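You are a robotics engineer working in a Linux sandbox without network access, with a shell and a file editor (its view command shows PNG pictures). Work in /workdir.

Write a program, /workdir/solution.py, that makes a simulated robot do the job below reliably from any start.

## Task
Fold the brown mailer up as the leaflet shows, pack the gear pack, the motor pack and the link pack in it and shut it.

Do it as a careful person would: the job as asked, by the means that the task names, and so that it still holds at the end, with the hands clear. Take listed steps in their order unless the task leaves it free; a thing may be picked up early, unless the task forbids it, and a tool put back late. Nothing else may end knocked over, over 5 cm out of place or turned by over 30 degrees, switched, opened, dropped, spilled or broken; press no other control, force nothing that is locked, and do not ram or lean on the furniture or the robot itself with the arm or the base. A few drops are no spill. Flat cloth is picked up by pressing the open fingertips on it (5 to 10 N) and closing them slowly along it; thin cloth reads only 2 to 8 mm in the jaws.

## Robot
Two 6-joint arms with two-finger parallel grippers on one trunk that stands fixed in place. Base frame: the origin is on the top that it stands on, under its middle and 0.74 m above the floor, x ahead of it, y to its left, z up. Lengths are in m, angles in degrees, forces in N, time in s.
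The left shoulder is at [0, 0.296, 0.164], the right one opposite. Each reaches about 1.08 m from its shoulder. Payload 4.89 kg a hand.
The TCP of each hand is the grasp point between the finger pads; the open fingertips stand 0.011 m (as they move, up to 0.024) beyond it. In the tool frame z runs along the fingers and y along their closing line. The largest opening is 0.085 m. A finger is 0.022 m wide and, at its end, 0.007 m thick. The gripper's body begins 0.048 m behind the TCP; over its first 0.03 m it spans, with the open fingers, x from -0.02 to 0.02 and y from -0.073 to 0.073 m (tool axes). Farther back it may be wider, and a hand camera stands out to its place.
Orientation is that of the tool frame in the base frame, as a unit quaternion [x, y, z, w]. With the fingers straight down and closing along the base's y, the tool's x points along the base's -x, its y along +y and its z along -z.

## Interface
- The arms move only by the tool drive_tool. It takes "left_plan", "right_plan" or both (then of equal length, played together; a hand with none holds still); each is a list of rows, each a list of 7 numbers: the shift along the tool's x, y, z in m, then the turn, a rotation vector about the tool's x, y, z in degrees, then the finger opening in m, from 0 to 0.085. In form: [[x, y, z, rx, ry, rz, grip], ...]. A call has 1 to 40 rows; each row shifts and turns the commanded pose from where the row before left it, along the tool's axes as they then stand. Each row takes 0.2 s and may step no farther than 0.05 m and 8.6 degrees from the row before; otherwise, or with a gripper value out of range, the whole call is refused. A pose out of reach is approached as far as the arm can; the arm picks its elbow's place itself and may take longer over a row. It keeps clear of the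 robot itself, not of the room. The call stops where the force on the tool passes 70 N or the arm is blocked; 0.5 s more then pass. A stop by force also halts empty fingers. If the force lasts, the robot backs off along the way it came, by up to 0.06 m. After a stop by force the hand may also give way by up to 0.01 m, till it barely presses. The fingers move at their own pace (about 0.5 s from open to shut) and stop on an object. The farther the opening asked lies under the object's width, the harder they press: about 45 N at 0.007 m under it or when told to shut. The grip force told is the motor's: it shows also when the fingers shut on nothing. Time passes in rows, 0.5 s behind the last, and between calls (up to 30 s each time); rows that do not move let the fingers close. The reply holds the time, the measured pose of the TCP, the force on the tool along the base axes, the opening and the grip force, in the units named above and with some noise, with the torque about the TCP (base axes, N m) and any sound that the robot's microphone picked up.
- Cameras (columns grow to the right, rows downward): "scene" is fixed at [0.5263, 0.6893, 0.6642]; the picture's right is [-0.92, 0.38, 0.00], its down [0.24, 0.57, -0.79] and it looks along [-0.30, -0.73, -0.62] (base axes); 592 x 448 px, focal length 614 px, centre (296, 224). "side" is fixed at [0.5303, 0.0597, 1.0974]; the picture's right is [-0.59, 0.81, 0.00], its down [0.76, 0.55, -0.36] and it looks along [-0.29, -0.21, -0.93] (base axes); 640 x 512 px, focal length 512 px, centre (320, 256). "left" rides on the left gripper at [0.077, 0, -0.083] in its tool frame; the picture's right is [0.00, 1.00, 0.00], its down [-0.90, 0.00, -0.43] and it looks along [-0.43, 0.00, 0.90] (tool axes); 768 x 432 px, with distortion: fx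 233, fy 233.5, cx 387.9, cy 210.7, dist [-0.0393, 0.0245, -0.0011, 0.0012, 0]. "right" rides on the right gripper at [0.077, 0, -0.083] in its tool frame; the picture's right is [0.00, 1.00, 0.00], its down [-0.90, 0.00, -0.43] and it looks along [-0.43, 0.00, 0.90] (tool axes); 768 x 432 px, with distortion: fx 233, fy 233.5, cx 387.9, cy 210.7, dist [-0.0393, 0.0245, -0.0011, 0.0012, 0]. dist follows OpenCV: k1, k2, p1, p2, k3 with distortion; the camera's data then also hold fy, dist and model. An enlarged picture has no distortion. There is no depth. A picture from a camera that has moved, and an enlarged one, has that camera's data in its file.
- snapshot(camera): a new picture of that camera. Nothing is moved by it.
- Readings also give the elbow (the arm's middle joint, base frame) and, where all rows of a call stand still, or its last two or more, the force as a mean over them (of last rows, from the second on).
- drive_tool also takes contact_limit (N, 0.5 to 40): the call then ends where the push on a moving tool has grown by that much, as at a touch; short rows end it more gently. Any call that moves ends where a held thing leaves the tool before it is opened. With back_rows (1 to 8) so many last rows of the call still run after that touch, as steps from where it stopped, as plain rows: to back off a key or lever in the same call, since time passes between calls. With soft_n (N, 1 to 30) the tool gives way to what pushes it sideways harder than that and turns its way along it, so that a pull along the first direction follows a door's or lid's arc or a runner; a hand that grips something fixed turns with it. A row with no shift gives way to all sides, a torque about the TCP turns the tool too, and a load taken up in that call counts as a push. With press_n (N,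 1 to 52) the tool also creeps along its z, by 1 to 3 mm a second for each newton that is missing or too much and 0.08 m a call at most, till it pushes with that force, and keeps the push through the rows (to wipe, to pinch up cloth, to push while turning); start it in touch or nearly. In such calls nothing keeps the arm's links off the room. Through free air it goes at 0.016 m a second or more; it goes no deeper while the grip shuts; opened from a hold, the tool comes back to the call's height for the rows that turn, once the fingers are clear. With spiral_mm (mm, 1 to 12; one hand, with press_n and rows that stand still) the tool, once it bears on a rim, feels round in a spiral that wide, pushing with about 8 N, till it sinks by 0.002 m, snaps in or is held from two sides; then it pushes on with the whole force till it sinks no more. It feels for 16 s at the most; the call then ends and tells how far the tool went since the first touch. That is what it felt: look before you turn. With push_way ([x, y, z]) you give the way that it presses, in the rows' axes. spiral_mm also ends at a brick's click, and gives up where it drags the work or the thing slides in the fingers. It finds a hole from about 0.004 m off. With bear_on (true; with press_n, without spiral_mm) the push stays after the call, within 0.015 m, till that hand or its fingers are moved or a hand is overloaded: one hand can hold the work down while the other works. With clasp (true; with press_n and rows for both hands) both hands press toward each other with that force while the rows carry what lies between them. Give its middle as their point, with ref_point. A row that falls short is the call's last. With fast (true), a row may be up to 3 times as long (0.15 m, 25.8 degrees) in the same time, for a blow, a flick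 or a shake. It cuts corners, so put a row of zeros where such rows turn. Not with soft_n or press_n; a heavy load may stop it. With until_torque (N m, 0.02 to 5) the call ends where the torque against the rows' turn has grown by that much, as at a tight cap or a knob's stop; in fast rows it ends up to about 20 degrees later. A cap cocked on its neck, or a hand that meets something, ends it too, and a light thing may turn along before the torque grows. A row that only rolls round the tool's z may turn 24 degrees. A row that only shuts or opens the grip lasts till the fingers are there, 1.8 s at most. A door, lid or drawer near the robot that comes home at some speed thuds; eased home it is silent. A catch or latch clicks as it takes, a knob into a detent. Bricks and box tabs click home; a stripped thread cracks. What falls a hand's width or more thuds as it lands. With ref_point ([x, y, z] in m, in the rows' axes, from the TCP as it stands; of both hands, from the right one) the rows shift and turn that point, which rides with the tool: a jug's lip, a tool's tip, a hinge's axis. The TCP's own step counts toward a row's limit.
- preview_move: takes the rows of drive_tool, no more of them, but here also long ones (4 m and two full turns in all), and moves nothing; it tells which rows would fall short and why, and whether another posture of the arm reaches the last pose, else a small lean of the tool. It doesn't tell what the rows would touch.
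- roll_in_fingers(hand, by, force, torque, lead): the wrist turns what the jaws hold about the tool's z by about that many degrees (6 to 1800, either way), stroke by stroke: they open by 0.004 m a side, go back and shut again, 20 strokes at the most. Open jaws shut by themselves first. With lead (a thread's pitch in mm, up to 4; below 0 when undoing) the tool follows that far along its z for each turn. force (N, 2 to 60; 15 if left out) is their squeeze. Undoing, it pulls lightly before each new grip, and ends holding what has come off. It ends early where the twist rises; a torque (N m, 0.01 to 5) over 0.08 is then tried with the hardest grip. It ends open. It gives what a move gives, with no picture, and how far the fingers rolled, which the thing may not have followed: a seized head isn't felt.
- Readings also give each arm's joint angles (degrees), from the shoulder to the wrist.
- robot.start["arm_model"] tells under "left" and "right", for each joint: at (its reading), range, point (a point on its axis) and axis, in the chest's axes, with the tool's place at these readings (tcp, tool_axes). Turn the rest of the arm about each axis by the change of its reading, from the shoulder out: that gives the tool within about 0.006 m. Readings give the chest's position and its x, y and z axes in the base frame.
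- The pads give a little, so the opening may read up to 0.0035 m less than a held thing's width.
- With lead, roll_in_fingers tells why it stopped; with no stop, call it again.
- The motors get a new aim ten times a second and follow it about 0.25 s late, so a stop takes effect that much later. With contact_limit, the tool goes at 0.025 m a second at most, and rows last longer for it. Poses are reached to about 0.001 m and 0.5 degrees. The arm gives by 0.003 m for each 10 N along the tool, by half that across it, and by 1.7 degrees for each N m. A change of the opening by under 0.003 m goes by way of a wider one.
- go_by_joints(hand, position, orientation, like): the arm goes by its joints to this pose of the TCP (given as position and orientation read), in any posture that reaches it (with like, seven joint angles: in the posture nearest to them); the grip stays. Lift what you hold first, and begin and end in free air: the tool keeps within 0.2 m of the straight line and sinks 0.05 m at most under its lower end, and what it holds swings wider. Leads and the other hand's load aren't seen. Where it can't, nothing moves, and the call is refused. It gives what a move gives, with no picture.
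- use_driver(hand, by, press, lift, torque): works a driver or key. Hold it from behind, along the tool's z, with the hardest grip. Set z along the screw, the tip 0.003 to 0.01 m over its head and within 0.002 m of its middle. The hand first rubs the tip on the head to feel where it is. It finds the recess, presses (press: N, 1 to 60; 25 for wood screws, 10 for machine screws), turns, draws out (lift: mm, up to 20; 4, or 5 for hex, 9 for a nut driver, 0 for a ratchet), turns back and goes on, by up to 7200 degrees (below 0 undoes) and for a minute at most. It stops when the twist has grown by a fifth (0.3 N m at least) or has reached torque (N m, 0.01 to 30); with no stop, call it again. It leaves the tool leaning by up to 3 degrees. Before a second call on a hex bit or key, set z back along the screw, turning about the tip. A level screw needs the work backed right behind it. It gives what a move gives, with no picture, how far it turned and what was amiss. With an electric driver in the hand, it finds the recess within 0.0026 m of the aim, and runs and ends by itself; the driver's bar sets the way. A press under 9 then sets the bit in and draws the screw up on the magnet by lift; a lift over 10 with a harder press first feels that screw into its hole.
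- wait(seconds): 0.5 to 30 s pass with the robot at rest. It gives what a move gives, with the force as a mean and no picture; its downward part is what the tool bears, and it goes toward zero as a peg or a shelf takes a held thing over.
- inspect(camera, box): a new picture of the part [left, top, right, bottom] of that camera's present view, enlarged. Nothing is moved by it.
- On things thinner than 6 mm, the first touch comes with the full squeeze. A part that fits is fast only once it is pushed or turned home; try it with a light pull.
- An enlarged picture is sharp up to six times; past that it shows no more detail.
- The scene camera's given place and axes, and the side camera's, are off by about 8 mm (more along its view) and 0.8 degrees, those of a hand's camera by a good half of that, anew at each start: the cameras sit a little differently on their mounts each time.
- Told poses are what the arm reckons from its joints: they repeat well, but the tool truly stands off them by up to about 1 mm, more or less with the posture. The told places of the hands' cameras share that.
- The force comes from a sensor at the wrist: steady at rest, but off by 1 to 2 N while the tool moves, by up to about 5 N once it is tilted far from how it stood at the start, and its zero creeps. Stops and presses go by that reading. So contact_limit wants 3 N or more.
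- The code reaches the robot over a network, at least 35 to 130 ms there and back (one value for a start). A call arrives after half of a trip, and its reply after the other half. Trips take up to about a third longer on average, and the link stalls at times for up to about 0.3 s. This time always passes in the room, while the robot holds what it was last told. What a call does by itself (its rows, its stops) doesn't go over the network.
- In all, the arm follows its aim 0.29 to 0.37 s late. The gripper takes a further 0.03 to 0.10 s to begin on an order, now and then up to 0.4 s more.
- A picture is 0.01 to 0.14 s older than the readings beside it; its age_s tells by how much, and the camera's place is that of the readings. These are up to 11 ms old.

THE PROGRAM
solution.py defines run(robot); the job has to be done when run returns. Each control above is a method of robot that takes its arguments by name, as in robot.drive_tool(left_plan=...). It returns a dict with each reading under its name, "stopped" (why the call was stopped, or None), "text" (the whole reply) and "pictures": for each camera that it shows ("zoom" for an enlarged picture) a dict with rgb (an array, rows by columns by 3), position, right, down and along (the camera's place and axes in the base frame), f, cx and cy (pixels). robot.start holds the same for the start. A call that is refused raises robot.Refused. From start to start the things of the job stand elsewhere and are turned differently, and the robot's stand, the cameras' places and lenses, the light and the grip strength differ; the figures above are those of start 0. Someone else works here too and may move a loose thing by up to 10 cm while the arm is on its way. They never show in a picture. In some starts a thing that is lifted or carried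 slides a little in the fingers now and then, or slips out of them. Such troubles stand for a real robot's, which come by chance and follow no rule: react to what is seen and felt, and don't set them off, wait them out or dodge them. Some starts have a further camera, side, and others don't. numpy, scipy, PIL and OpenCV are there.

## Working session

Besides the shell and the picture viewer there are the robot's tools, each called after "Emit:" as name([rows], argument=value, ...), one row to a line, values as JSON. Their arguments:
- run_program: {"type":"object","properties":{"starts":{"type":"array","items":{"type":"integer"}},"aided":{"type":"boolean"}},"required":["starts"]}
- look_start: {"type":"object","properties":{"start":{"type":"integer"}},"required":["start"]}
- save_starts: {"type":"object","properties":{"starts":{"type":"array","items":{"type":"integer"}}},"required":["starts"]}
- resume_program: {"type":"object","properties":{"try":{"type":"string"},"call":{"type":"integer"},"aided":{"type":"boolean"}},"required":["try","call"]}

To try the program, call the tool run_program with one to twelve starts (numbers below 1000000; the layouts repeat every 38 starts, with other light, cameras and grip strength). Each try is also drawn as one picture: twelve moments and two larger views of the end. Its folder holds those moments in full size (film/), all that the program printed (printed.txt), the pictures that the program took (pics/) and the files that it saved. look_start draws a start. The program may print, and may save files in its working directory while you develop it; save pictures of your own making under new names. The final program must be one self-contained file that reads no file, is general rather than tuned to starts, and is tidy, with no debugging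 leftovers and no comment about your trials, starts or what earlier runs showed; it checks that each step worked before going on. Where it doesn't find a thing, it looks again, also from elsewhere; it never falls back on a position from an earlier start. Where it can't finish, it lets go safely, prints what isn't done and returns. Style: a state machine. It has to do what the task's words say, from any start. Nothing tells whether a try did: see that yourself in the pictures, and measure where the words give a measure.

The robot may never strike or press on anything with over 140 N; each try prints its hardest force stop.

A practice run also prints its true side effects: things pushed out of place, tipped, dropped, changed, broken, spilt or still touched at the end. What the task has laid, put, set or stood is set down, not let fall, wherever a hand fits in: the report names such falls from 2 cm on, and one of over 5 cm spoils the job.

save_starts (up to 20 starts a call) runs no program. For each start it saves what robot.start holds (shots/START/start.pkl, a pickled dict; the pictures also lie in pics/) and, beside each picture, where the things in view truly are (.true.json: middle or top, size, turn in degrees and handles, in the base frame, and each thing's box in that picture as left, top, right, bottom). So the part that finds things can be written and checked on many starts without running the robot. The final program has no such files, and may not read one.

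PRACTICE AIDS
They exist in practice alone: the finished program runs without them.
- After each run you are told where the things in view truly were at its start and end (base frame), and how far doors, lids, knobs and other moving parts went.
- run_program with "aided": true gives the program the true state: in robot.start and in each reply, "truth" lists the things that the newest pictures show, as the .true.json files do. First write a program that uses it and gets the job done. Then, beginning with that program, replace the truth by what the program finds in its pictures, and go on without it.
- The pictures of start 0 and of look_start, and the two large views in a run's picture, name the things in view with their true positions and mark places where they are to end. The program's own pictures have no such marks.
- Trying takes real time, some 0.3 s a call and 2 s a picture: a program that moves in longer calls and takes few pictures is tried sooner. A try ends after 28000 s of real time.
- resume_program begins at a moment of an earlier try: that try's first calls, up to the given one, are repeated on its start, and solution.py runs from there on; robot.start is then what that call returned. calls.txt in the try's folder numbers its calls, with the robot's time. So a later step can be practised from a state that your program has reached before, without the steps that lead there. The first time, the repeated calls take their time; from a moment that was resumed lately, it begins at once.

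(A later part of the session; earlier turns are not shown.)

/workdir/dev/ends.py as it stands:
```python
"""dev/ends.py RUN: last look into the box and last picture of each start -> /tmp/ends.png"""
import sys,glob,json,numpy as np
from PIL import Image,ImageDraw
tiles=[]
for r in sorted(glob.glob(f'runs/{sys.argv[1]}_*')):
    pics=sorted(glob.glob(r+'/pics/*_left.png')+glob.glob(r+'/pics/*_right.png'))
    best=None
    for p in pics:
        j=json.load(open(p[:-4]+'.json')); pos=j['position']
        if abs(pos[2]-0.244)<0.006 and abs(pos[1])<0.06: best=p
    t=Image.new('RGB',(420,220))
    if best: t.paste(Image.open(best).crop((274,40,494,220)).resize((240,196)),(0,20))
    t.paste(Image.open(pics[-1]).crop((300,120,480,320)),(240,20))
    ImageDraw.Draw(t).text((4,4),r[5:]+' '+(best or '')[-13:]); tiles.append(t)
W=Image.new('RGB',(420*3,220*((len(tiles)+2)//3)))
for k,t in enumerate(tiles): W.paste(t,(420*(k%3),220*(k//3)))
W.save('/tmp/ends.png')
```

```bash
cd /workdir && python3 dev/ends.py 048; cat dev/parts/d_fold.py
```

```text
# ---------------------------------------------------------------- folding

class Folder:
    """The strokes that fold the mailer."""

    SETTING_ROWS = 22
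    # How far the hand leans that pushes the front wall up, and how far the mailer may be off its place.
    FRONT_LEAN, LEEWAY = 40, (20, 8)
    PIVOT, SPAN = vec(0, 57, 0), block((630, 120, 0))

    # For each angle of an ear: the hand's lean outward and backward, the bearing of its camera, and
    # its tip's height and distance from the crease. A push high up would tip the ear's wall.
    EAR_STROKES = {
        1: ((10, 52, 10, -90, 17, 50), (50, 44, 6, -90, 16, 48), (90, 40, 3, -90, 15, 43),
            (125, 36, -3, -90, 14, 45), (152, 28, -16, -80, 12, 50)),
        -1: ((-45, -11, -11, -115, 22, 50), (0, -3, -15, -90, 17, 50), (45, 10, -11, -45, 16, 50),
             (90, 15, 0, 0, 16, 50), (125, 13, 11, 24, 14, 50), (152, 8, 20, 36, 11, 50))}

    def __init__(self, rig, eyes):
        self.rig, self.eyes = rig, eyes

    @property
    def box(self):
        return self.eyes.box

    def hand(self, side):
        """The hand that is nearer to this side of the mailer."""
        return HANDS[int(side * self.box.R[1, 0] < 0)]

    def hold_down(self, hand, pose, force=30, over=150):
        self.rig.travel({hand: shifted(pose, 30 * Z)}, over)
        self.rig.move(hand, shifted(pose, 2 * Z))
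        self.rig.press(hand, force)
        if self.rig.force(hand)[2] < force / 2 or abs(self.rig.pose(hand).p[2] - pose.p[2]) > 6:
            raise Trouble('the holding hand does not bear on the card')

    def let_go(self, hand, height=150):
        self.rig.take_stock(hand)
        aim = self.rig.aim[hand]
        self.rig.move(hand, self.rig.overhead(hand, aim, max(height, aim.p[2] + 10)), speed=200)

    def rub_up(self, hand, rim, inward, camera, bite):
        """Find the rim of a flat panel with the side of a fingertip, rub it up and let it go.

        The hand aims `bite` deeper than the rim, so that the arm's give keeps the fingertip pressed on it.
        The panel is left with enough of a crease for the fingertip to get under it.
        """
        rig, box = self.rig, self.box

        def at(point):
            return box.pose(point, camera, edge=inward)

        # The table's level is felt through the card, for the rim may lie at or beyond the table's edge.
        rig.move(hand, at(rim + 10 * inward + 25 * Z), at(rim + 26 * inward + 8 * Z))
        rig.move(hand, at(rim + 26 * inward), speed=8, contact_limit=4)
        level = np.clip(box.tip(rig.pose(hand))[2] - CARD, -1.5, 1.5)
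        rig.move(hand, at(rim + 20 * inward + 12 * Z), at(rim - 7 * inward + 12 * Z), at(rim - 7 * inward + level * Z),
                 speed=50)
        for _ in range(4):
            rig.move(hand, at(rim + 5 * inward + level * Z), speed=8, contact_limit=7)
            touch = vec(*box.tip(rig.pose(hand), edge=inward)[:2], level + 0.2)
            rig.move(hand, at(touch + 2 * inward), speed=10)
            firm = (box.tip(rig.pose(hand), edge=inward) - touch) @ inward < 0.9 and self.push(hand, inward) > 2.5
            if firm and (rim - touch) @ inward < 4:
                break
            level += 0.6 if firm else 0.2
        else:
            return False, rim
        arc = [touch + (bite + np.interp(a, (0, 6, 30), (-1, 0, 0.4))) * inward
               + DEPTH * ((1 - cos(a)) * inward + sin(a) * Z) for a in np.linspace(0, 52, 14)]
        rig.move(hand, at(arc[0]), speed=10)
        rig.move(hand, *map(at, arc[1:]), speed=50, flow=True, rest=5)
        held = self.push(hand, inward) > 2.5
        rig.move(hand, at(arc[-1] - 45 * inward), at(rim - 20 * inward + 25 * Z))
        return held, touch

    def pry(self, hand, rim, inward, camera):
        """Where the rim slipped off early: slide one finger under it and bend the panel farther."""
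        def at(ahead, height, flip=1):
            return self.box.pose(rim + ahead * inward + height * Z, flip * camera, 45, -42 * inward[:2], jaw=-inward)

        if self.rig.room(hand, at(-25, 45)) < min(Arm.ROOM, self.rig.room(hand, at(-25, 45, -1))):
            camera = -camera
        if self.rig.room(hand, at(-25, 45)) < 0:
            raise Trouble('the rim slipped off the fingertip')
        self.rig.travel({hand: at(-18, 30)}, 70)
        self.rig.move(hand, at(-12, 6))
        if self.rig.move(hand, at(12, 6), speed=20, contact_limit=9):
            self.rig.move(hand, at(-18, 30))
            raise Trouble('the finger did not get under the rim')
        self.rig.move(hand, at(21, 20), at(28, 35), at(37, 45), speed=60, flow=True, rest=6)
        self.rig.move(hand, at(-25, 45))

    def push(self, hand, way):
        """How hard a hand pushes along a direction of the mailer's frame."""
        return -self.rig.force(hand) @ self.box.R @ way

    def scoop(self, hinge, inward, camera, lean):
        """Poses that bring a leaning fingertip under a raised rim and on to the panel's face."""
        def at(angle, tilt, depth, back=0):
            rim = hinge - (DEPTH * cos(angle) + 1.5 * sin(angle) + back) * inward + DEPTH * sin(angle) * Z
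            return self.box.pose(rim + depth * (sin(tilt) * inward - cos(tilt) * Z), camera, 0,
                                 -tilt * inward[:2], edge=inward)

        return [at(20, 0.6 * lean, 14, 18), at(20, 0.6 * lean, 14), at(35, 0.875 * lean, 17), at(50, lean, 19)]

    def wall_point(self, end, x, angle, radius=58):
        """A point on the outside of the front or back wall when that is folded so far."""
        return vec(x, end * (HALF_WIDTH + radius * cos(angle) + 1.5 * sin(angle)),
                   1.5 + radius * sin(angle) - 1.5 * cos(angle))

    def crease_wall(self, hand, at):
        """Push a wall nearly flat on the floor, give the crease time to set and let it come back."""
        self.rig.move(hand, *map(at, np.linspace(70, 169, 16)), speed=60, flow=True, rest=self.SETTING_ROWS)
        self.rig.move(hand, *map(at, np.linspace(169, 72, 12)), speed=80, flow=True)

    def back_hold(self, side, x):
        """The hold on the flat blank astride the back wall's crease, while the other hand works at `x`."""
        return self.box.pose((x + side * 105, 66, 3), side * X, 85, (side * 6, 0), edge=side * X)

    def front_place(self):
        """The side whose hand raises the front wall, and where along the wall, so that both arms have room."""
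        def room(place):
            side, x = place
            hold = self.back_hold(-side, x)
            work = [self.box.pose((x, y, z), Y) for y, z in ((-146, 0), (-10, 15), (-10, 130))]
            return min(45, self.rig.room(self.hand(-side), hold, shifted(hold, 135 * Z)),
                       self.rig.room(self.hand(side), *work))

        return max(((side, side * x) for x in (45, 75, 27) for side in SIGNS), key=room)

    def on_front(self, x, angle):
        lean = np.interp(angle, (70, 150), (self.FRONT_LEAN - 2, 4))
        return self.box.pose(self.wall_point(-1, x, angle, 55), Y, 0, (0, -lean), edge=Y)

    def raise_front(self):
        side, x = self.front_place()
        rig, box, hand = self.rig, self.box, self.hand(side)
        self.hold_down(other(hand), self.back_hold(-side, x), 40)
        self.eyes.confirm(hand)
        hinge = vec(x, -HALF_WIDTH, 0)
        scoop, rim = self.scoop(hinge, Y, Y, self.FRONT_LEAN), hinge - DEPTH * Y
        rig.travel({hand: box.pose(rim + (0, -25, 40), Y)}, 120)
        raised = self.eyes.angles['wall', -1] > 18
        if not raised:
            raised, rim = self.rub_up(hand, rim, Y, Y, 4.6)
        if not raised:
            self.pry(hand, rim, Y, side * X)
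            rig.travel({hand: scoop[0]}, 70)
        rig.move(hand, *scoop, speed=60)
        self.crease_wall(hand, partial(self.on_front, x))
        self.let_go(hand)
        self.let_go(other(hand))

    def pinch(self, hand, what):
        self.rig.move(hand, regrip(self.rig.aim[hand], 0), rest=2)
        if not 0.8 < self.rig.pose(hand).grip < 6:
            raise Trouble(f'the fingers did not close on {what}')

    def place(self):
        """Where the mailer is folded: lid outward, over the table's edge."""
        ahead = min(325, self.eyes.edge - 55)
        # Nearer to the robot, the right arm runs out of room first.
        return Frame(ahead, (325 - ahead) / 2, -90)

    def route(self, box, goal):
        """The frames by which the mailer gets to a place: out from the mast first, and then round."""
        start, end = box.to_base(self.PIVOT), goal.to_base(self.PIVOT)
        turn = (goal.yaw - box.yaw + 60) % 360 - 60
        course = [(start + (end - start) * share, box.yaw) for share in np.linspace(0, 1, 8)]
        course += [(end, box.yaw + turn * share) for share in np.linspace(0, 1, 31)[1:]]
        return [Frame(*(centre - rot(Z, yaw) @ self.PIVOT)[:2], yaw) for centre, yaw in course]

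    def sweep(self):
        """Solids over the parts of the table that the mailer and the hands will need."""
        box, place, shape = self.box, self.place(), mailer_shape({('wall', -1): 90})
        solids = [frame.to_base(panel) for frame in self.route(box, place) for panel in shape]
        return [*solids, *map(box.to_base, mailer_shape({})), place.to_base(self.SPAN)]

    def slide(self):
        """Take the mailer by its front wall and slide it along its route. The right hand keeps hold."""
        def at(box, grip=0):
            return box.pose((78 - 28 * (self.eyes.angles['ear', 1, -1] > 30), -HALF_WIDTH, 48), X, grip, (8, 0))

        route = self.route(self.box, self.place())
        self.rig.make_way('right')
        self.rig.travel({'right': shifted(at(self.box, 36), 45 * Z)}, 130)
        self.rig.move('right', at(self.box, 36))
        self.pinch('right', 'the front wall')
        try:
            self.rig.move('right', *map(at, route), speed=120, flow=True)
        finally:
            self.eyes.box = min(route, key=lambda box: distance(at(box), self.rig.pose('right')))

    def out_of_place(self):
        return not self.box.near(self.place(), *self.LEEWAY) or self.eyes.edge - self.box.origin[0] < 49

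    def fetch_back(self):
        """Slide the open mailer back to where the arms have room, should it have crept away."""
        if self.out_of_place():
            self.slide()
            self.release('right')
            self.eyes.watch()

    def release(self, hand, grip=30, height=150):
        self.rig.take_stock(hand)
        self.rig.move(hand, self.rig.aim[hand]._replace(grip=grip))
        self.let_go(hand, height)

    def hold_front(self, side):
        """Hold the floor down just behind the front wall, clear of the back wall's sweep."""
        self.hold_down(self.hand(side), self.box.pose((side * 48, -39, 3), -Y, 60), 35)

    def behind(self, side, y, z, tilt, x=35, swing=0):
        """The pose of a hand that lies nearly level behind the back wall, under the lid."""
        return self.box.pose((side * x, y, z), (side * cos(swing), -sin(swing), 0), 0,
                             tilt * vec(side * sin(swing), cos(swing)), edge=-Y)

    def on_back(self, side, angle, x=35):
        return self.behind(side, *self.wall_point(1, 0, angle)[1:], np.interp(angle, (70, 150), (78, 42)), x)

    def raise_back(self):
        """Slide the lid over the table's edge, come up under it and push the back wall over."""
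        rig, under = self.rig, partial(self.behind, 1)
        self.slide()
        self.eyes.watch(hands=['left'])
        self.hold_front(-1)
        self.release('right')
        rig.travel({'right': under(305, 40, 66, 118, 55)}, 130)
        rig.move('right', under(305, -80, 66, 118, 55), under(280, -80, 66, 62, 55), speed=200)
        rig.move('right', under(268, 0, 72, 60, 55), under(250, 60, 82, 58, 50), under(222, 102, 88, 52, 35),
                 under(200, 88, 88, 45, 15), under(160, 60, 86, 38, 5), under(122, 42, 80), self.on_back(1, 70),
                 flow=True)
        self.crease_wall('right', partial(self.on_back, 1))
        rig.move('right', under(200, 55, 78, 60), under(230, 60, 78, 250), speed=200)
        rig.move('right', self.box.pose((280, 150, 90), X, 0, (0, 35)), self.box.pose((250, 0, 110), X - Y),
                 speed=300, turn=100, fast=True, flow=True)
        self.let_go('left')

    def hold_floor(self, side):
        """Hold the floor down between the walls, out of the way of work on the other side."""
        self.hold_down(self.hand(side), self.box.pose((side * 66, 0, 3), side * X, 30, (side * 5, 0), edge=side * X))

    def ear_pose(self, side, end, angle):
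        angles, *columns = np.transpose(self.EAR_STROKES[end])
        out, back, camera, height, radius = (np.interp(angle, angles, column) for column in columns)
        ear = vec(side * cos(angle), -end * sin(angle), 0)
        pose = self.box.pose(vec(side * 105, end * HALF_WIDTH, height) + radius * ear,
                             (side * cos(camera), sin(camera), 0), 0, (side * out, back))
        face = self.box.R @ (side * sin(angle), end * cos(angle), 0)
        return shifted(pose, face * (1.5 + np.abs(face @ pose.R) @ (11, 7, 0)))

    def fold_ear(self, side, end, goal=152):
        rig, box, hand = self.rig, self.box, self.hand(side)
        start = -30 if end > 0 else -62
        stroke = [self.ear_pose(side, end, angle) for angle in np.linspace(start, goal, 24)]
        if end > 0:
            entry = [shifted(stroke[0], box.R @ (side * x, 38, z)) for x, z in ((50, 10), (0, 0))]
        else:
            entry = [shifted(stroke[0], z * Z) for z in (55, 0)]
        rig.travel({hand: entry[0]}, 110)
        rig.move(hand, entry[1], speed=150)
        rig.move(hand, *stroke, speed=70, flow=True, rest=self.SETTING_ROWS)
        rig.move(hand, *stroke[:10:-1], shifted(stroke[11], box.R @ (side * 15, -15 * (end > 0), 70)), flow=True)

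    @staticmethod
    def strip_point(side, outer, fold, reach):
        """A point on the inner wall, `reach` from its crease, at these angles of the strip."""
        run = [(DEPTH, outer), (6.7, outer + fold / 4), (reach, outer + fold), (1.5, outer + fold - 90)]
        return vec(side * (HALF_LENGTH + sum(length * cos(a) for length, a in run)), 0,
                   1.5 + sum(length * sin(a) for length, a in run))

    def crease_flap(self, hand, edge, inward, pin):
        """Bend the last panel of a strip up a little. The one before it is pinned, or the strip would buckle."""
        rig, box = self.rig, self.box
        rig.travel({hand: box.pose(edge - 15 * inward + 40 * Z, -inward)}, 110)
        self.hold_down(other(hand), box.pose(pin, inward, 60, 11 * inward[:2], edge=inward), 35, 110)
        held, rim = self.rub_up(hand, edge, inward, -inward, 3)
        if not held:
            self.pry(hand, rim, inward, FLANK[hand] * np.cross(inward, Z))
            rig.travel({hand: box.pose(edge - 25 * inward + 25 * Z, -inward)}, 70)
        self.let_go(other(hand), 110)

    def raise_side(self, side):
        """Bring the outer wall upright by a push low on the inner one, and let it come half way back."""
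        rig, box, hand, inward = self.rig, self.box, self.hand(side), -side * X

        def at(outer, fold, reach, tilt):
            return box.pose(self.strip_point(side, outer, fold, reach), -inward, 0, (side * tilt, 0), edge=inward)

        rig.move(hand, *self.scoop(vec(side * 186, 0, 0), inward, -inward, 40), at(0, 72, 50, 40), at(0, 74, 37, 38),
                 speed=60)
        rig.move(hand, *[at(a, 72, 37, 38 - a / 3.5) for a in np.linspace(8, 86, 9)], speed=70, flow=True, rest=10)
        rig.move(hand, at(75, 62, 37, 14), at(58, 46, 37, 18), at(40, 28, 37, 22), at(30, 20, 37, 24), flow=True)

    def roll_strokes(self, side):
        """One finger wipes the inner wall over while the other backs the outer; they go down; they close.

        An inner wall that already hangs over is no lever, so then the outer one is lifted from below.
        """
        box, inward = self.box, -side * X

        def pushing(outer, fold, reach, tilt, grip=52):
            point = self.strip_point(side, outer, fold, reach) + 7 * vec(side * cos(tilt), 0, -sin(tilt))
            point += (0, 22, 7 * sin(max(outer + fold + tilt - 180, 0)))
            return box.pose(point, -Y, grip, (side * tilt, 0), jaw=inward)

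        def backing(outer, radius, tilt, grip=52):
            skin = 2 + (self.eyes.angles['outer', -side] == LATCHED)
            out, up = radius * cos(outer) + skin * sin(outer), radius * sin(outer) - skin * cos(outer)
            return box.pose((side * (HALF_LENGTH + out), 22, up), -Y, grip, (side * tilt, 0), jaw=-inward)

        if self.eyes.angles['ridge', side] + self.eyes.angles['inner', side] < 62:
            lift = [pushing(32, 22, 42, 36), pushing(45, 34, 41, 40), pushing(58, 52, 41, 42), pushing(68, 72, 41, 42)]
        else:
            lift = [backing(16, 112, 40), backing(30, 62, 42), backing(45, 54, 42), backing(60, 52, 42)]
        return (lift + [backing(74, 52, 40), backing(82, 52, 32), backing(90, 52, 24)],
                [backing(90, 44, 14, 48), backing(90, 33, 0, 40), backing(90, 24, 0, 34), backing(90, 16, 0, 28)],
                [backing(90, 16, 0, grip) for grip in (23, 18, 13)])

    def roll_side(self, side):
        rig, box, hand = self.rig, self.box, self.hand(side)
        wipe, descent, squeeze = self.roll_strokes(side)
        rig.travel({hand: box.pose((side * 240, 22, 66), side * X, 0, (side * 24, 0))}, 170)
        rig.move(hand, wipe[0], turn=110, fast=True)
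        rig.move(hand, *wipe[1:], speed=70, flow=True)
        rig.move(hand, *descent, speed=40)
        rig.move(hand, *squeeze, box.pose((side * 105, 22, 16), -Y, 3), rest=2)
        if rig.pose(hand).grip > 18:
            raise Trouble('the inner wall does not come down')
        rig.move(hand, box.pose((side * 104, 22, 16), -Y, 14), rest=1)
        rig.move(hand, box.pose((side * 104, 22, 35), -Y, 14, (0, -18)),
                 box.pose((side * 104, 22, 38), -Y, 14, (0, -35)), flow=True)

    def unroll_side(self, side):
        """Back out of a wall that has not latched. Lifted straight up, the fingers would take the mailer along."""
        hand, way = self.hand(side), list(chain(*self.roll_strokes(side)))
        nearest = np.argmin([distance(pose, self.rig.pose(hand)) for pose in way])
        self.rig.move(hand, *way[nearest::-1], speed=40, flow=True)

    def seat_side(self, side):
        """Keep the rolled wall between the fingers and press its tabs home with the edge of the palm."""
        rig, hand = self.rig, self.hand(side)
        rig.move(hand, rig.aim[hand]._replace(grip=3), rest=2)
        rig.take_stock(hand)
        astride = shifted(rig.aim[hand], self.box.R @ (0.8 * side, 0, 0))
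        for grip in (9, 8, 9.5, 7):
            rig.move(hand, astride._replace(grip=grip), shifted(astride, -9 * Z)._replace(grip=grip), speed=30)
            for force, squeeze in ((25, 0), (50, 0), (50, 1.5), (50, 5)):
                rig.aim[hand] = rig.aim[hand]._replace(grip=grip - squeeze)
                rig.press(hand, force)
                if rig.clicks and force > 25:
                    return
            rig.move(hand, astride._replace(grip=13), astride, speed=30)
        raise Trouble('the tabs did not click home')

    def hold_ears(self, side):
        """Press on the two ears of a side and draw them together: that sets front and back upright."""
        rig, hand = self.rig, self.hand(side)

        def at(y, height, grip):
            return self.box.pose((side * 107, y, height), side * X, grip)

        rig.travel({hand: at(5, 100, 85)}, 150)
        rig.move(hand, at(5, 80, 85))
        rig.move(hand, *[at(5 - 0.7 * k, 71 - 0.7 * k, 85 - 4 * k) for k in range(7)], speed=15)
        rig.press(hand, 18)

    def hold_ridge(self, side):
        self.hold_down(self.hand(side), self.box.pose((side * 105, 0, 76), side * X, 60), 16)

    def leave_side(self, side):
        hand = self.hand(side)
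        self.rig.take_stock(hand)
        aim = self.rig.aim[hand]
        self.rig.move(hand, shifted(aim, 6 * Z)._replace(grip=15), shifted(aim, 12 * Z)._replace(grip=26), speed=20)
        self.let_go(hand, 170)
```

View /tmp/ends.png

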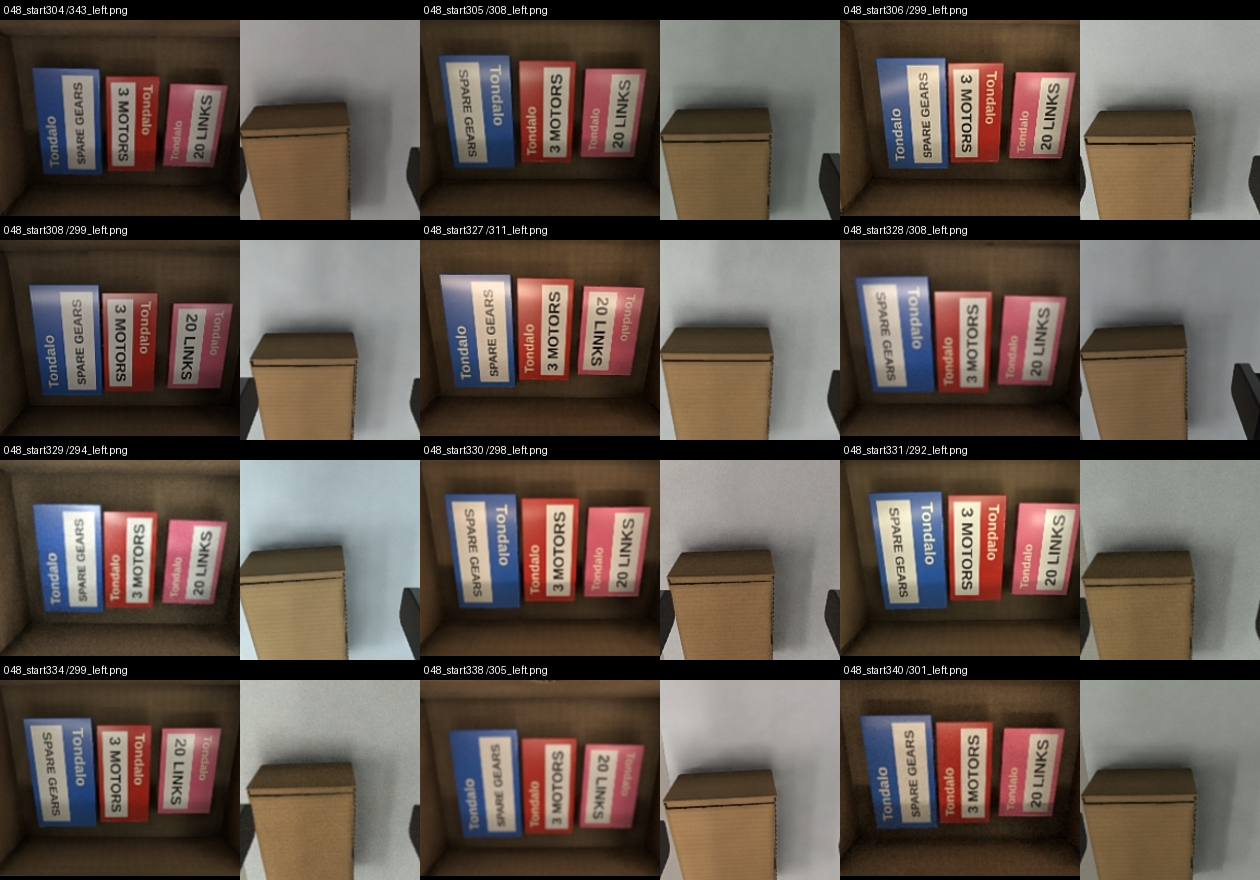

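View /workdir/runs/048_start338/film.png

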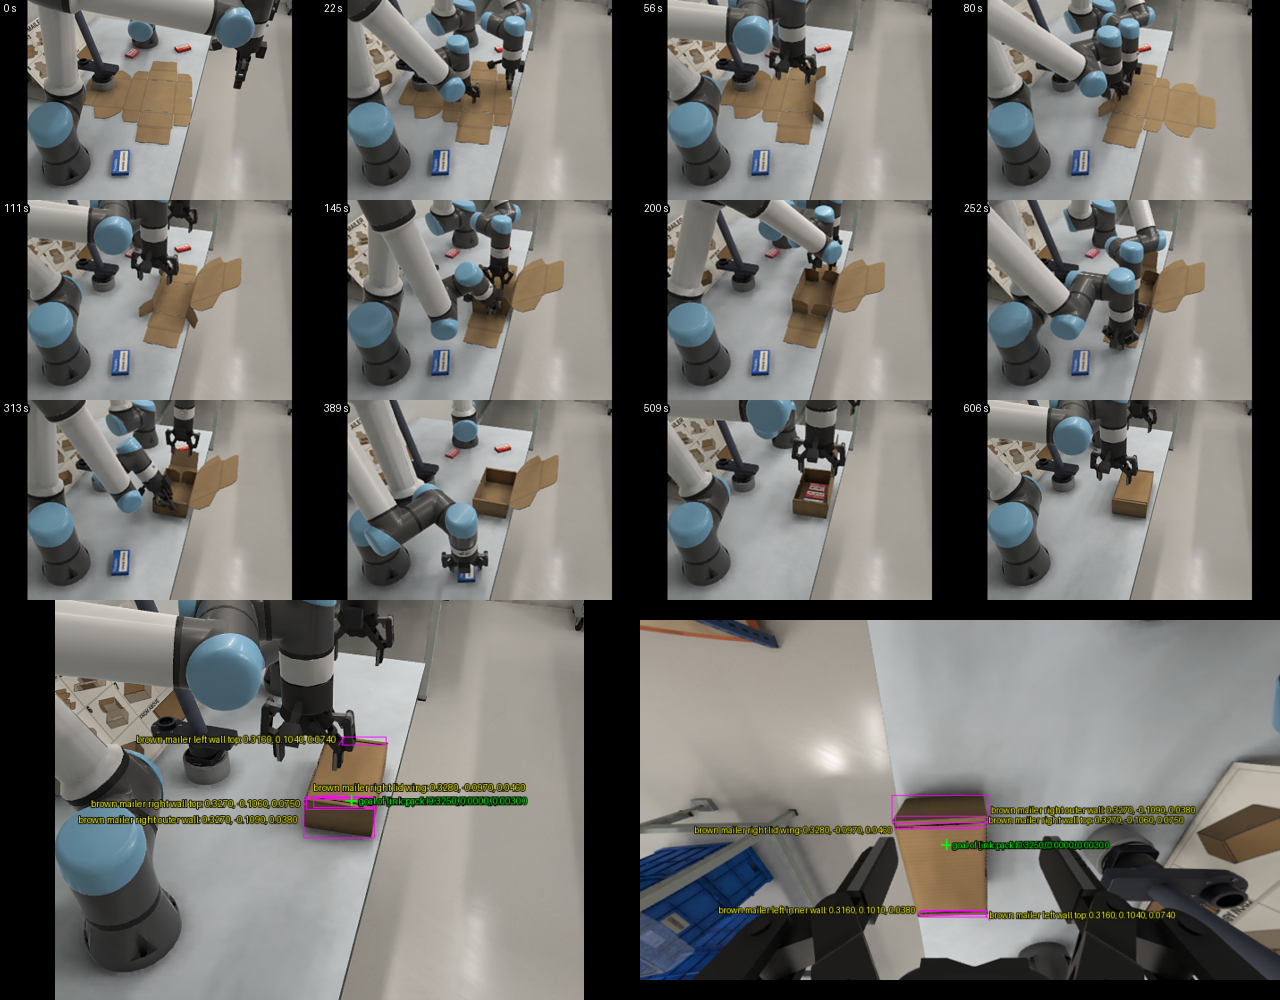

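```bash
cd /workdir && cat dev/parts/a_head.py dev/parts/b_rig.py
```

```text
"""Fold a roll-end mailer, put three packs in it and shut it.

The job is a state machine (class Job). One hand holds the card down while the other
bends each crease so far past square that it springs back to where it belongs.

Lengths are in mm and angles in degrees, except in the calls to the robot. The mailer's
frame has its origin under the middle of its floor, x along the hinge of the lid, y toward
the lid and z up. A `side` is the sign of x in that frame and an `end` the sign of y.
"""
import re
from collections import defaultdict, namedtuple
from contextlib import suppress
from enum import Enum
from functools import partial
from itertools import chain, product

import cv2
import numpy as np
from scipy.ndimage import map_coordinates
from scipy.spatial.transform import Rotation

HANDS = ('left', 'right')
FLANK = {'left': 1, 'right': -1}
SIGNS = (1, -1)
X, Y, Z = np.eye(3)

Pose = namedtuple('Pose', 'p R grip')


class Trouble(Exception):
    """A step did not go as it should."""


# ---------------------------------------------------------------- geometry

def sin(angle):
    return np.sin(np.radians(angle))


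def cos(angle):
    return np.cos(np.radians(angle))


def bearing(x, y):
    return np.degrees(np.arctan2(y, x))


def wrap(angle, period=360):
    return (angle + period / 2) % period - period / 2


def vec(*parts):
    return np.array(parts, float)


def unit(v):
    return np.asarray(v, float) / np.linalg.norm(v)


def rot(axis, angle):
    return Rotation.from_rotvec(unit(axis) * angle, degrees=True).as_matrix()


def turn_between(R0, R1):
    """The rotation vector from R0 to R1, in the axes of R0."""
    return Rotation.from_matrix(R0.T @ R1).as_rotvec(degrees=True)


def blend(a, b, share):
    part = Rotation.from_rotvec(turn_between(a.R, b.R) * share, degrees=True).as_matrix()
    return Pose(a.p + (b.p - a.p) * share, a.R @ part, a.grip + (b.grip - a.grip) * share)


def distance(a, b):
    """How unlike two poses are."""
    return np.linalg.norm(b.p - a.p) + np.linalg.norm(turn_between(a.R, b.R)) + 3 * abs(b.grip - a.grip)


def shifted(pose, by):
    return pose._replace(p=pose.p + by)


def other(hand):
    return HANDS[hand == 'left']


def finger_reach(grip):
    """How far the fingertips stand beyond the TCP at this opening."""
    return np.interp(grip, (0, 15, 30, 50, 70, 85), (23.9, 24.2, 23.4, 20.6, 16.0, 10.7))


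def regrip(pose, grip):
    """The pose with another opening and the fingertips as far out as before."""
    return Pose(pose.p + pose.R[:, 2] * (finger_reach(pose.grip) - finger_reach(grip)), pose.R, grip)


class Frame:
    """A place and heading on the table, in which poses of the fingertips are given."""

    def __init__(self, x, y, yaw):
        self.origin, self.yaw, self.R = vec(x, y, 0), yaw, rot(Z, yaw)

    def to_base(self, points):
        return np.asarray(points, float) @ self.R.T + self.origin

    def to_local(self, points):
        return (points - self.origin) @ self.R

    def near(self, frame, gap, turn):
        return np.linalg.norm(frame.origin - self.origin) < gap and abs(wrap(frame.yaw - self.yaw)) < turn

    def pose(self, tip, camera, grip=0, lean=(0, 0), edge=None, jaw=None):
        """The pose that puts the fingertips at `tip`.

        The wrist leans from upright toward `lean` by that vector's length, and the hand's
        camera stands out toward `camera`. The point meant is the middle between the tips,
        or their rim toward `edge`, or the inside of the one finger that lies toward `jaw`.
        """
        tilt = np.hypot(*lean)
        along = -(rot((-lean[1], lean[0], 0), tilt) @ Z if tilt else Z)
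        across = unit(np.cross(along, camera))
        R = self.R @ np.column_stack([np.cross(across, along), across, along])
        return Pose(self.to_base(tip) - R @ self._on_tip(R, grip, edge, jaw), R, grip)

    def tip(self, pose, edge=None, jaw=None):
        """Where the fingertips of a pose are, in this frame."""
        return self.to_local(pose.p + pose.R @ self._on_tip(pose.R, pose.grip, edge, jaw))

    def swung(self, pose, pivot, angle, axis=X):
        """The pose turned about a line in this frame."""
        R, pivot = rot(self.R @ axis, angle), self.to_base(pivot)
        return Pose(pivot + R @ (pose.p - pivot), R @ pose.R, pose.grip)

    def _on_tip(self, R, grip, edge, jaw):
        point = Z * finger_reach(grip)
        if edge is not None:
            point += np.clip(4 * R.T @ self.R @ unit(edge), -1, 1) * (11, 7, 0)
        if jaw is not None:
            point[1] = np.sign(R[:, 1] @ self.R @ jaw) * grip / 2
        return point


ROOM = Frame(0, 0, 0)


def rest_pose(hand):
    """Where a hand waits, out of the other's way."""
    return ROOM.pose((540, FLANK[hand] * 450, 320), -X, 85)


# ---------------------------------------------------------------- arms

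def segment_gap(a, b):
    """The clearance between two capsules, each given as (end, end, radius)."""
    u, v, w = a[1] - a[0], b[1] - b[0], a[0] - b[0]
    uu, uv, vv, uw, vw = u @ u, u @ v, v @ v, u @ w, v @ w
    s = min(max((uv * vw - vv * uw) / (uu * vv - uv * uv + 1e-6), 0), 1)
    t = min(max((uv * s + vw) / vv, 0), 1)
    s = min(max((uv * t - uw) / uu, 0), 1)
    return np.linalg.norm(w + s * u - t * v) - a[2] - b[2]


class Arm:
    """The kinematics of one arm, from the model that the robot gives."""

    JOINTS = [0, 1, 3, 4, 5, 6]
    WRIST = 240
    ROOM = 27
    ELBOW_RANGE = 42, 160
    # Behind the robot are a wall and what leans on it: the elbow keeps off the one, the rest ahead of a slope.
    ELBOW_ROOM = 195
    BACK = unit((1, 0, 0.78))
    MAST = ((vec(0, 0, 0), vec(0, 0, 800), 25), (vec(-50, 0, 85), vec(50, 0, 85), 30),
            (vec(0, 0, 0), vec(0, 0, 20), 50))

    def __init__(self, model, chest):
        self.at = np.array(model['at'])[self.JOINTS]
        self.limits = np.array(model['range'])[self.JOINTS]
        self.limits[2] = np.clip(self.limits[2], *self.ELBOW_RANGE)
        self.points = (np.array(model['point'])[self.JOINTS] + chest) * 1000
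        self.axes = np.array([unit(model['axis'][j]) for j in self.JOINTS])
        self.tcp = (np.array(model['tcp']) + chest) * 1000
        self.tool = Rotation.from_matrix(np.array(model['tool_axes']).T).as_matrix()

    def forward(self, joints):
        """The tool's place and axes, and a point on and the axis of each joint."""
        R, t, points, axes = np.eye(3), np.zeros(3), [], []
        turns = Rotation.from_rotvec(self.axes * (joints - self.at)[:, None], degrees=True)
        for point, axis, turn in zip(self.points, self.axes, turns.as_matrix()):
            points.append(R @ point + t)
            axes.append(R @ axis)
            t, R = t + R @ (point - turn @ point), R @ turn
        return R @ self.tcp + t, R @ self.tool, np.array(points), np.array(axes)

    def inverse(self, pose, joints=None):
        """The joints for a pose, with the elbow up and the wrist over the hand; or None."""
        wrist = pose.p - self.WRIST * pose.R[:, 2]
        if joints is None:
            swing = bearing(*(wrist - self.points[0])[:2]) - bearing(*(self.tcp - self.points[0])[:2])
            heading = wrap(self.at[0] + swing * self.axes[0, 2] - 10)
            joints = vec(heading, 0, 120, 120, 90, heading)
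            twist = self.forward(joints)[1].T @ pose.R
            roll = bearing(twist[0, 0] + twist[1, 1], twist[1, 0] - twist[0, 1])
            joints[5] += roll * np.sign(self.axes[5] @ self.tool[:, 2])
        for _ in range(30):
            p, R, points, axes = self.forward(joints)
            p = p - self.WRIST * R[:, 2]
            miss = np.r_[(wrist - p) / 1000, Rotation.from_matrix(pose.R @ R.T).as_rotvec()]
            if np.abs(miss).max() < 3e-4:
                return np.r_[joints[:5], wrap(joints[5])]
            J = np.vstack([np.cross(axes, p - points).T / 1000, axes.T])
            step = np.degrees(J.T @ np.linalg.solve(J @ J.T + 1e-5 * np.eye(6), miss))
            joints = joints + step * min(1, 20 / np.abs(step).max())
        return None

    def links(self, joints, grip=85):
        """Capsules round the foot, shoulder, upper arm, elbow, forearm, wrist, camera and fingers."""
        p, R, at, _ = self.forward(joints)
        out, along = unit(at[1] - at[0]), R[:, 2]
        elbow = at[2] + out * ((at[1] - at[2]) @ out)
        wrist = at[5] + along * ((at[4] - at[5]) @ along)
        return [(at[0] * (1, 1, 0), at[0], 74), (at[0], at[1] + 15 * out, 60), (at[1], elbow, 50),
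                (elbow + 15 * out, at[2], 60), (at[2], at[3], 42),
                (at[3] - 25 * unit(at[4] - at[3]), at[4], 42),
                (at[4] - 25 * unit(wrist - at[4]), wrist, 42),
                (wrist - 25 * along, p - 110 * along, 42),
                (p + R @ (80, 0, -96), p + R @ (40, 0, -120), 20),
                *[(p + R @ (0, finger * (30 + 0.3 * grip), -50), p + R @ (0, finger * (2 + grip / 2), 5), 29)
                  for finger in SIGNS]]

    def room(self, joints, grip=85):
        """How far a posture is from trouble: the least clearance, in mm or degrees."""
        if joints is None:
            return -100.0
        links = self.links(joints, grip)
        gaps = [segment_gap(a, b) for a, b in product(links[4:], self.MAST)]
        gaps += [segment_gap(a, b) for a, b in product(links[5:], links[:3])]
        gaps += [segment_gap(a, links[4]) for a in links[7:]]
        gaps += [min(a[2], b[2]) - radius for a, b, radius in links[4:7]]
        gaps += [min(a @ self.BACK, b @ self.BACK) + 60 - radius for a, b, radius in links[4:]]
        gaps += [min(links[3][0][0], links[3][1][0]) + self.ELBOW_ROOM + self.ROOM]
        return min(*gaps, 20 + 2 * np.min(np.c_[joints - self.limits[:, 0], self.limits[:, 1] - joints]))

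    def crossing(self, a, b, joints):
        """Poses between two others: on a straight line, or round the arm's foot where that is in the way."""
        first, last = self.inverse(a, joints), self.inverse(b)
        if first is None or last is None:
            raise Trouble('a pose is out of reach')
        count = int(max(np.linalg.norm(b.p - a.p) / 70, np.abs(last - first).max() / 15,
                        np.linalg.norm(turn_between(a.R, b.R)) / 15)) + 1
        shares = np.arange(1, count) / count
        postures = [first + (last - first) * share for share in shares]
        room_at = partial(self.room, grip=b.grip)
        enough = min(self.ROOM + 8, room_at(first) - 1, room_at(last) - 1)

        def bent(share, joints, bulge):
            (p, R, _, _), line = self.forward(joints), a.p + (b.p - a.p) * share
            if bulge is None:
                return Pose(line, R, 0)
            p += bulge * sin(180 * share) ** 0.6 * unit((p - self.points[0]) * (1, 1, 0))
            return Pose(vec(*p[:2], max(p[2], line[2])), R, 0)

        tried = []
        for bulge in (None, 0, 40, 90):
            way = [bent(share, joints, bulge) for share, joints in zip(shares, postures)]
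            room = min(map(room_at, map(self.inverse, way, postures)), default=enough)
            if room >= enough:
                return way
            tried.append((room, way))
        return max(tried, key=lambda entry: entry[0])[1]


class Rig:
    """Both arms: turns lists of poses into rows and keeps the newest readings."""

    ROW_TIME = 0.2

    def __init__(self, robot):
        self.robot, self.reading = robot, robot.start
        chest = np.array(robot.start['chest position'])
        self.arms = {hand: Arm(robot.start['arm_model'][hand], chest) for hand in HANDS}
        self.aim = {hand: self.pose(hand) for hand in HANDS}
        self.loaded, self.bearing = set(), {}
        self.clicks = 0

    def pose(self, hand):
        return Pose(np.array(self.reading[hand + '_position']) * 1000,
                    Rotation.from_quat(self.reading[hand + '_orientation']).as_matrix(),
                    float(np.clip(self.reading[hand + '_width'] * 1000, 0, 85)))

    def force(self, hand):
        return np.array(self.reading[hand + '_ft_force'])

    def joints(self, hand):
        return np.array(self.reading[hand + '_joint angles'])[Arm.JOINTS]

    def room(self, hand, *poses):
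        arm = self.arms[hand]
        return min(arm.room(arm.inverse(pose), pose.grip) for pose in poses)

    def move(self, hand, *poses, **options):
        """Take one hand through the poses; see `drive`."""
        return self.drive({hand: poses}, **options)

    def drive(self, ways, speed=100, turn=40, flow=False, rest=0, **options):
        """Take the hands through their poses; True where a contact limit ended the move.

        With `flow` the poses are samples of one curve, else each is a corner.
        """
        steps = {hand: self._steps(self.aim[hand], poses, speed, turn, flow, options.get('fast'))
                 for hand, poses in ways.items()}
        count = max(map(len, steps.values())) + rest
        steps = {hand: way + way[-1:] * (count - len(way)) for hand, way in steps.items()}
        done = restarts = 0
        while done < count:
            stop = self._send({hand: way[done:done + 40] for hand, way in steps.items()}, options)
            if not stop:
                done += 40
            elif 'as much as was asked' in stop:
                return True
            elif restarts < 4 and self._can_go_on(stop):
                row = re.search(r'row (\d+)', stop)
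                ahead = done + (int(row.group(1)) - 1 if row else 0)
                joins = {hand: self._steps(self.aim[hand], [way[ahead]], speed, turn, False, False)
                         for hand, way in steps.items()}
                longest = max(map(len, joins.values()))
                steps = {hand: way + way[-1:] * (longest - len(way)) + steps[hand][ahead + 1:]
                         for hand, way in joins.items()}
                done, count, restarts = 0, count - ahead - 1 + longest, restarts + 1
            else:
                raise Trouble(stop)
        for hand in ways:
            self._settle(hand)
        return False

    def _can_go_on(self, stop):
        """Whether a stop is harmless to the move. A holding hand that was jolted is first set down again."""
        for hand, (pose, force) in list(self.bearing.items()):
            if f'({hand} hand)' in stop:
                self.take_stock(hand)
                self.move(hand, shifted(pose, 5 * Z), rest=1)
                self.press(hand, force)
                return True
        return 'left the tool' in stop and not self.loaded

    def _settle(self, hand):
        """Make up for what a hand has fallen short by."""
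        goal = self.aim[hand]
        for _ in range(3):
            if not self._astray(hand):
                return
            self.take_stock(hand)
            if self._send({hand: self._steps(self.aim[hand], [goal], 60, 30, False, False)[:40]}, {}):
                break
        self.take_stock(hand)
        raise Trouble(f'the {hand} hand fell short of its aim')

    def _astray(self, hand):
        """Whether a hand is farther from its aim than the load on it explains."""
        pose, aim, load = self.pose(hand), self.aim[hand], np.linalg.norm(self.force(hand))
        return (np.linalg.norm(pose.p - aim.p) > 2.8 + 0.6 * load
                or np.linalg.norm(turn_between(pose.R, aim.R)) > 1.5 + 0.15 * load)

    def take_stock(self, hand):
        """Reckon the next move from where the hand is, not from where it was sent."""
        self.aim[hand] = self.pose(hand)._replace(grip=self.aim[hand].grip)

    def overhead(self, hand, pose, height):
        """The pose lifted to a height: straight up or, where the arm has no room, at a slant or less far."""
        out = unit((pose.p - self.arms[hand].points[1]) * (1, 1, 0))
        lifted = [shifted(pose, share * max(height - pose.p[2], 0) * (Z + slope * out))
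                  for share in (1, 0.75, 0.5, 0.25) for slope in (0, 0.25, 0.5, -0.5)]
        enough = min(Arm.ROOM, self.room(hand, pose) - 1)
        return next((top for top in lifted if self.room(hand, top, blend(pose, top, 0.5)) >= enough), lifted[0])

    def travel(self, goals, over):
        """Go through free air: up to the height `over`, across, and down to the goals."""
        ways = {}
        for hand, goal in goals.items():
            a, b = self.overhead(hand, self.aim[hand], over), self.overhead(hand, goal, over)
            way = self.arms[hand].crossing(a, b, self.joints(hand))
            ways[hand] = [a, *[pose._replace(grip=goal.grip) for pose in way], b, goal]
        if self.loaded & set(goals):
            self.drive(ways, speed=180)
        else:
            self.drive(ways, speed=360, turn=110, fast=True)

    def make_way(self, hand):
        """Send the other hand to its resting place."""
        rest = rest_pose(other(hand))
        if np.linalg.norm(self.aim[other(hand)].p - rest.p) > 30:
            self.travel({other(hand): rest}, 200)

    def press(self, hand, force, stroke=0):
        """Push down with this force, along a stroke or on the spot, and keep pushing afterwards."""
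        self.move(hand, shifted(self.aim[hand], stroke), speed=40, rest=4, press_n=force, bear_on=True,
                  push_way=[float(-part) for part in self.aim[hand].R[2]])
        self.bearing[hand] = self.aim[hand], force

    def _steps(self, start, poses, speed, turn, flow, pause):
        """One pose for each row of a move."""
        corners = [start, *poses]
        rows = [max(np.linalg.norm(b.p - a.p) / speed, np.linalg.norm(turn_between(a.R, b.R)) / turn,
                    abs(b.grip - a.grip) / 500, 1e-6) / self.ROW_TIME for a, b in zip(corners, corners[1:])]
        steps = []
        if flow:
            marks = np.r_[0, np.cumsum(rows)]
            for mark in np.linspace(0, marks[-1], int(np.ceil(marks[-1])) + 1)[1:]:
                k = min(np.searchsorted(marks, mark) - 1, len(rows) - 1)
                steps.append(blend(corners[k], corners[k + 1], (mark - marks[k]) / rows[k]))
        else:
            heading = np.zeros(3)
            for a, b, length in zip(corners, corners[1:], rows):
                if length < 1e-3:
                    continue
                count, way = int(np.ceil(length)), b.p - a.p
                if pause:
                    # Fast rows cut corners, so the hand waits there: the longer, the sharper the corner.
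                    straight = np.linalg.norm(heading) * np.linalg.norm(way)
                    steps += [a for corner in (22, 60) if heading @ way < cos(corner) * straight]
                steps += [blend(a, b, k / count) for k in range(1, count + 1)]
                heading = way
        grip, final = start.grip, poses[-1].grip
        for k, step in enumerate(steps):
            # The gripper opens wider on its way whenever it is told a change of under 3 mm.
            wanted = final if abs(step.grip - final) < 3.2 else step.grip
            grip = wanted if abs(wanted - grip) >= 3.2 else grip
            steps[k] = step._replace(grip=grip)
        return steps or [start]

    def _send(self, steps, options):
        plans, aims = {}, dict(self.aim)
        for hand, way in steps.items():
            plans[hand + '_plan'] = [
                [float(x) for x in (*a.R.T @ (b.p - a.p) / 1000, *turn_between(a.R, b.R), b.grip / 1000)]
                for a, b in zip([self.aim[hand], *way], way)]
            aims[hand] = way[-1]
            self.bearing.pop(hand, None)
        try:
            self.reading = self.robot.drive_tool(**plans, **options)
        except self.robot.Refused as refusal:
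            raise Trouble(f'a move was refused: {refusal}') from refusal
        self.aim = aims
        self.clicks += 'click' in self.reading['text']
        if self.reading['stopped'] or 'press_n' in options:
            for hand in steps:
                self.take_stock(hand)
        return self.reading['stopped']
```

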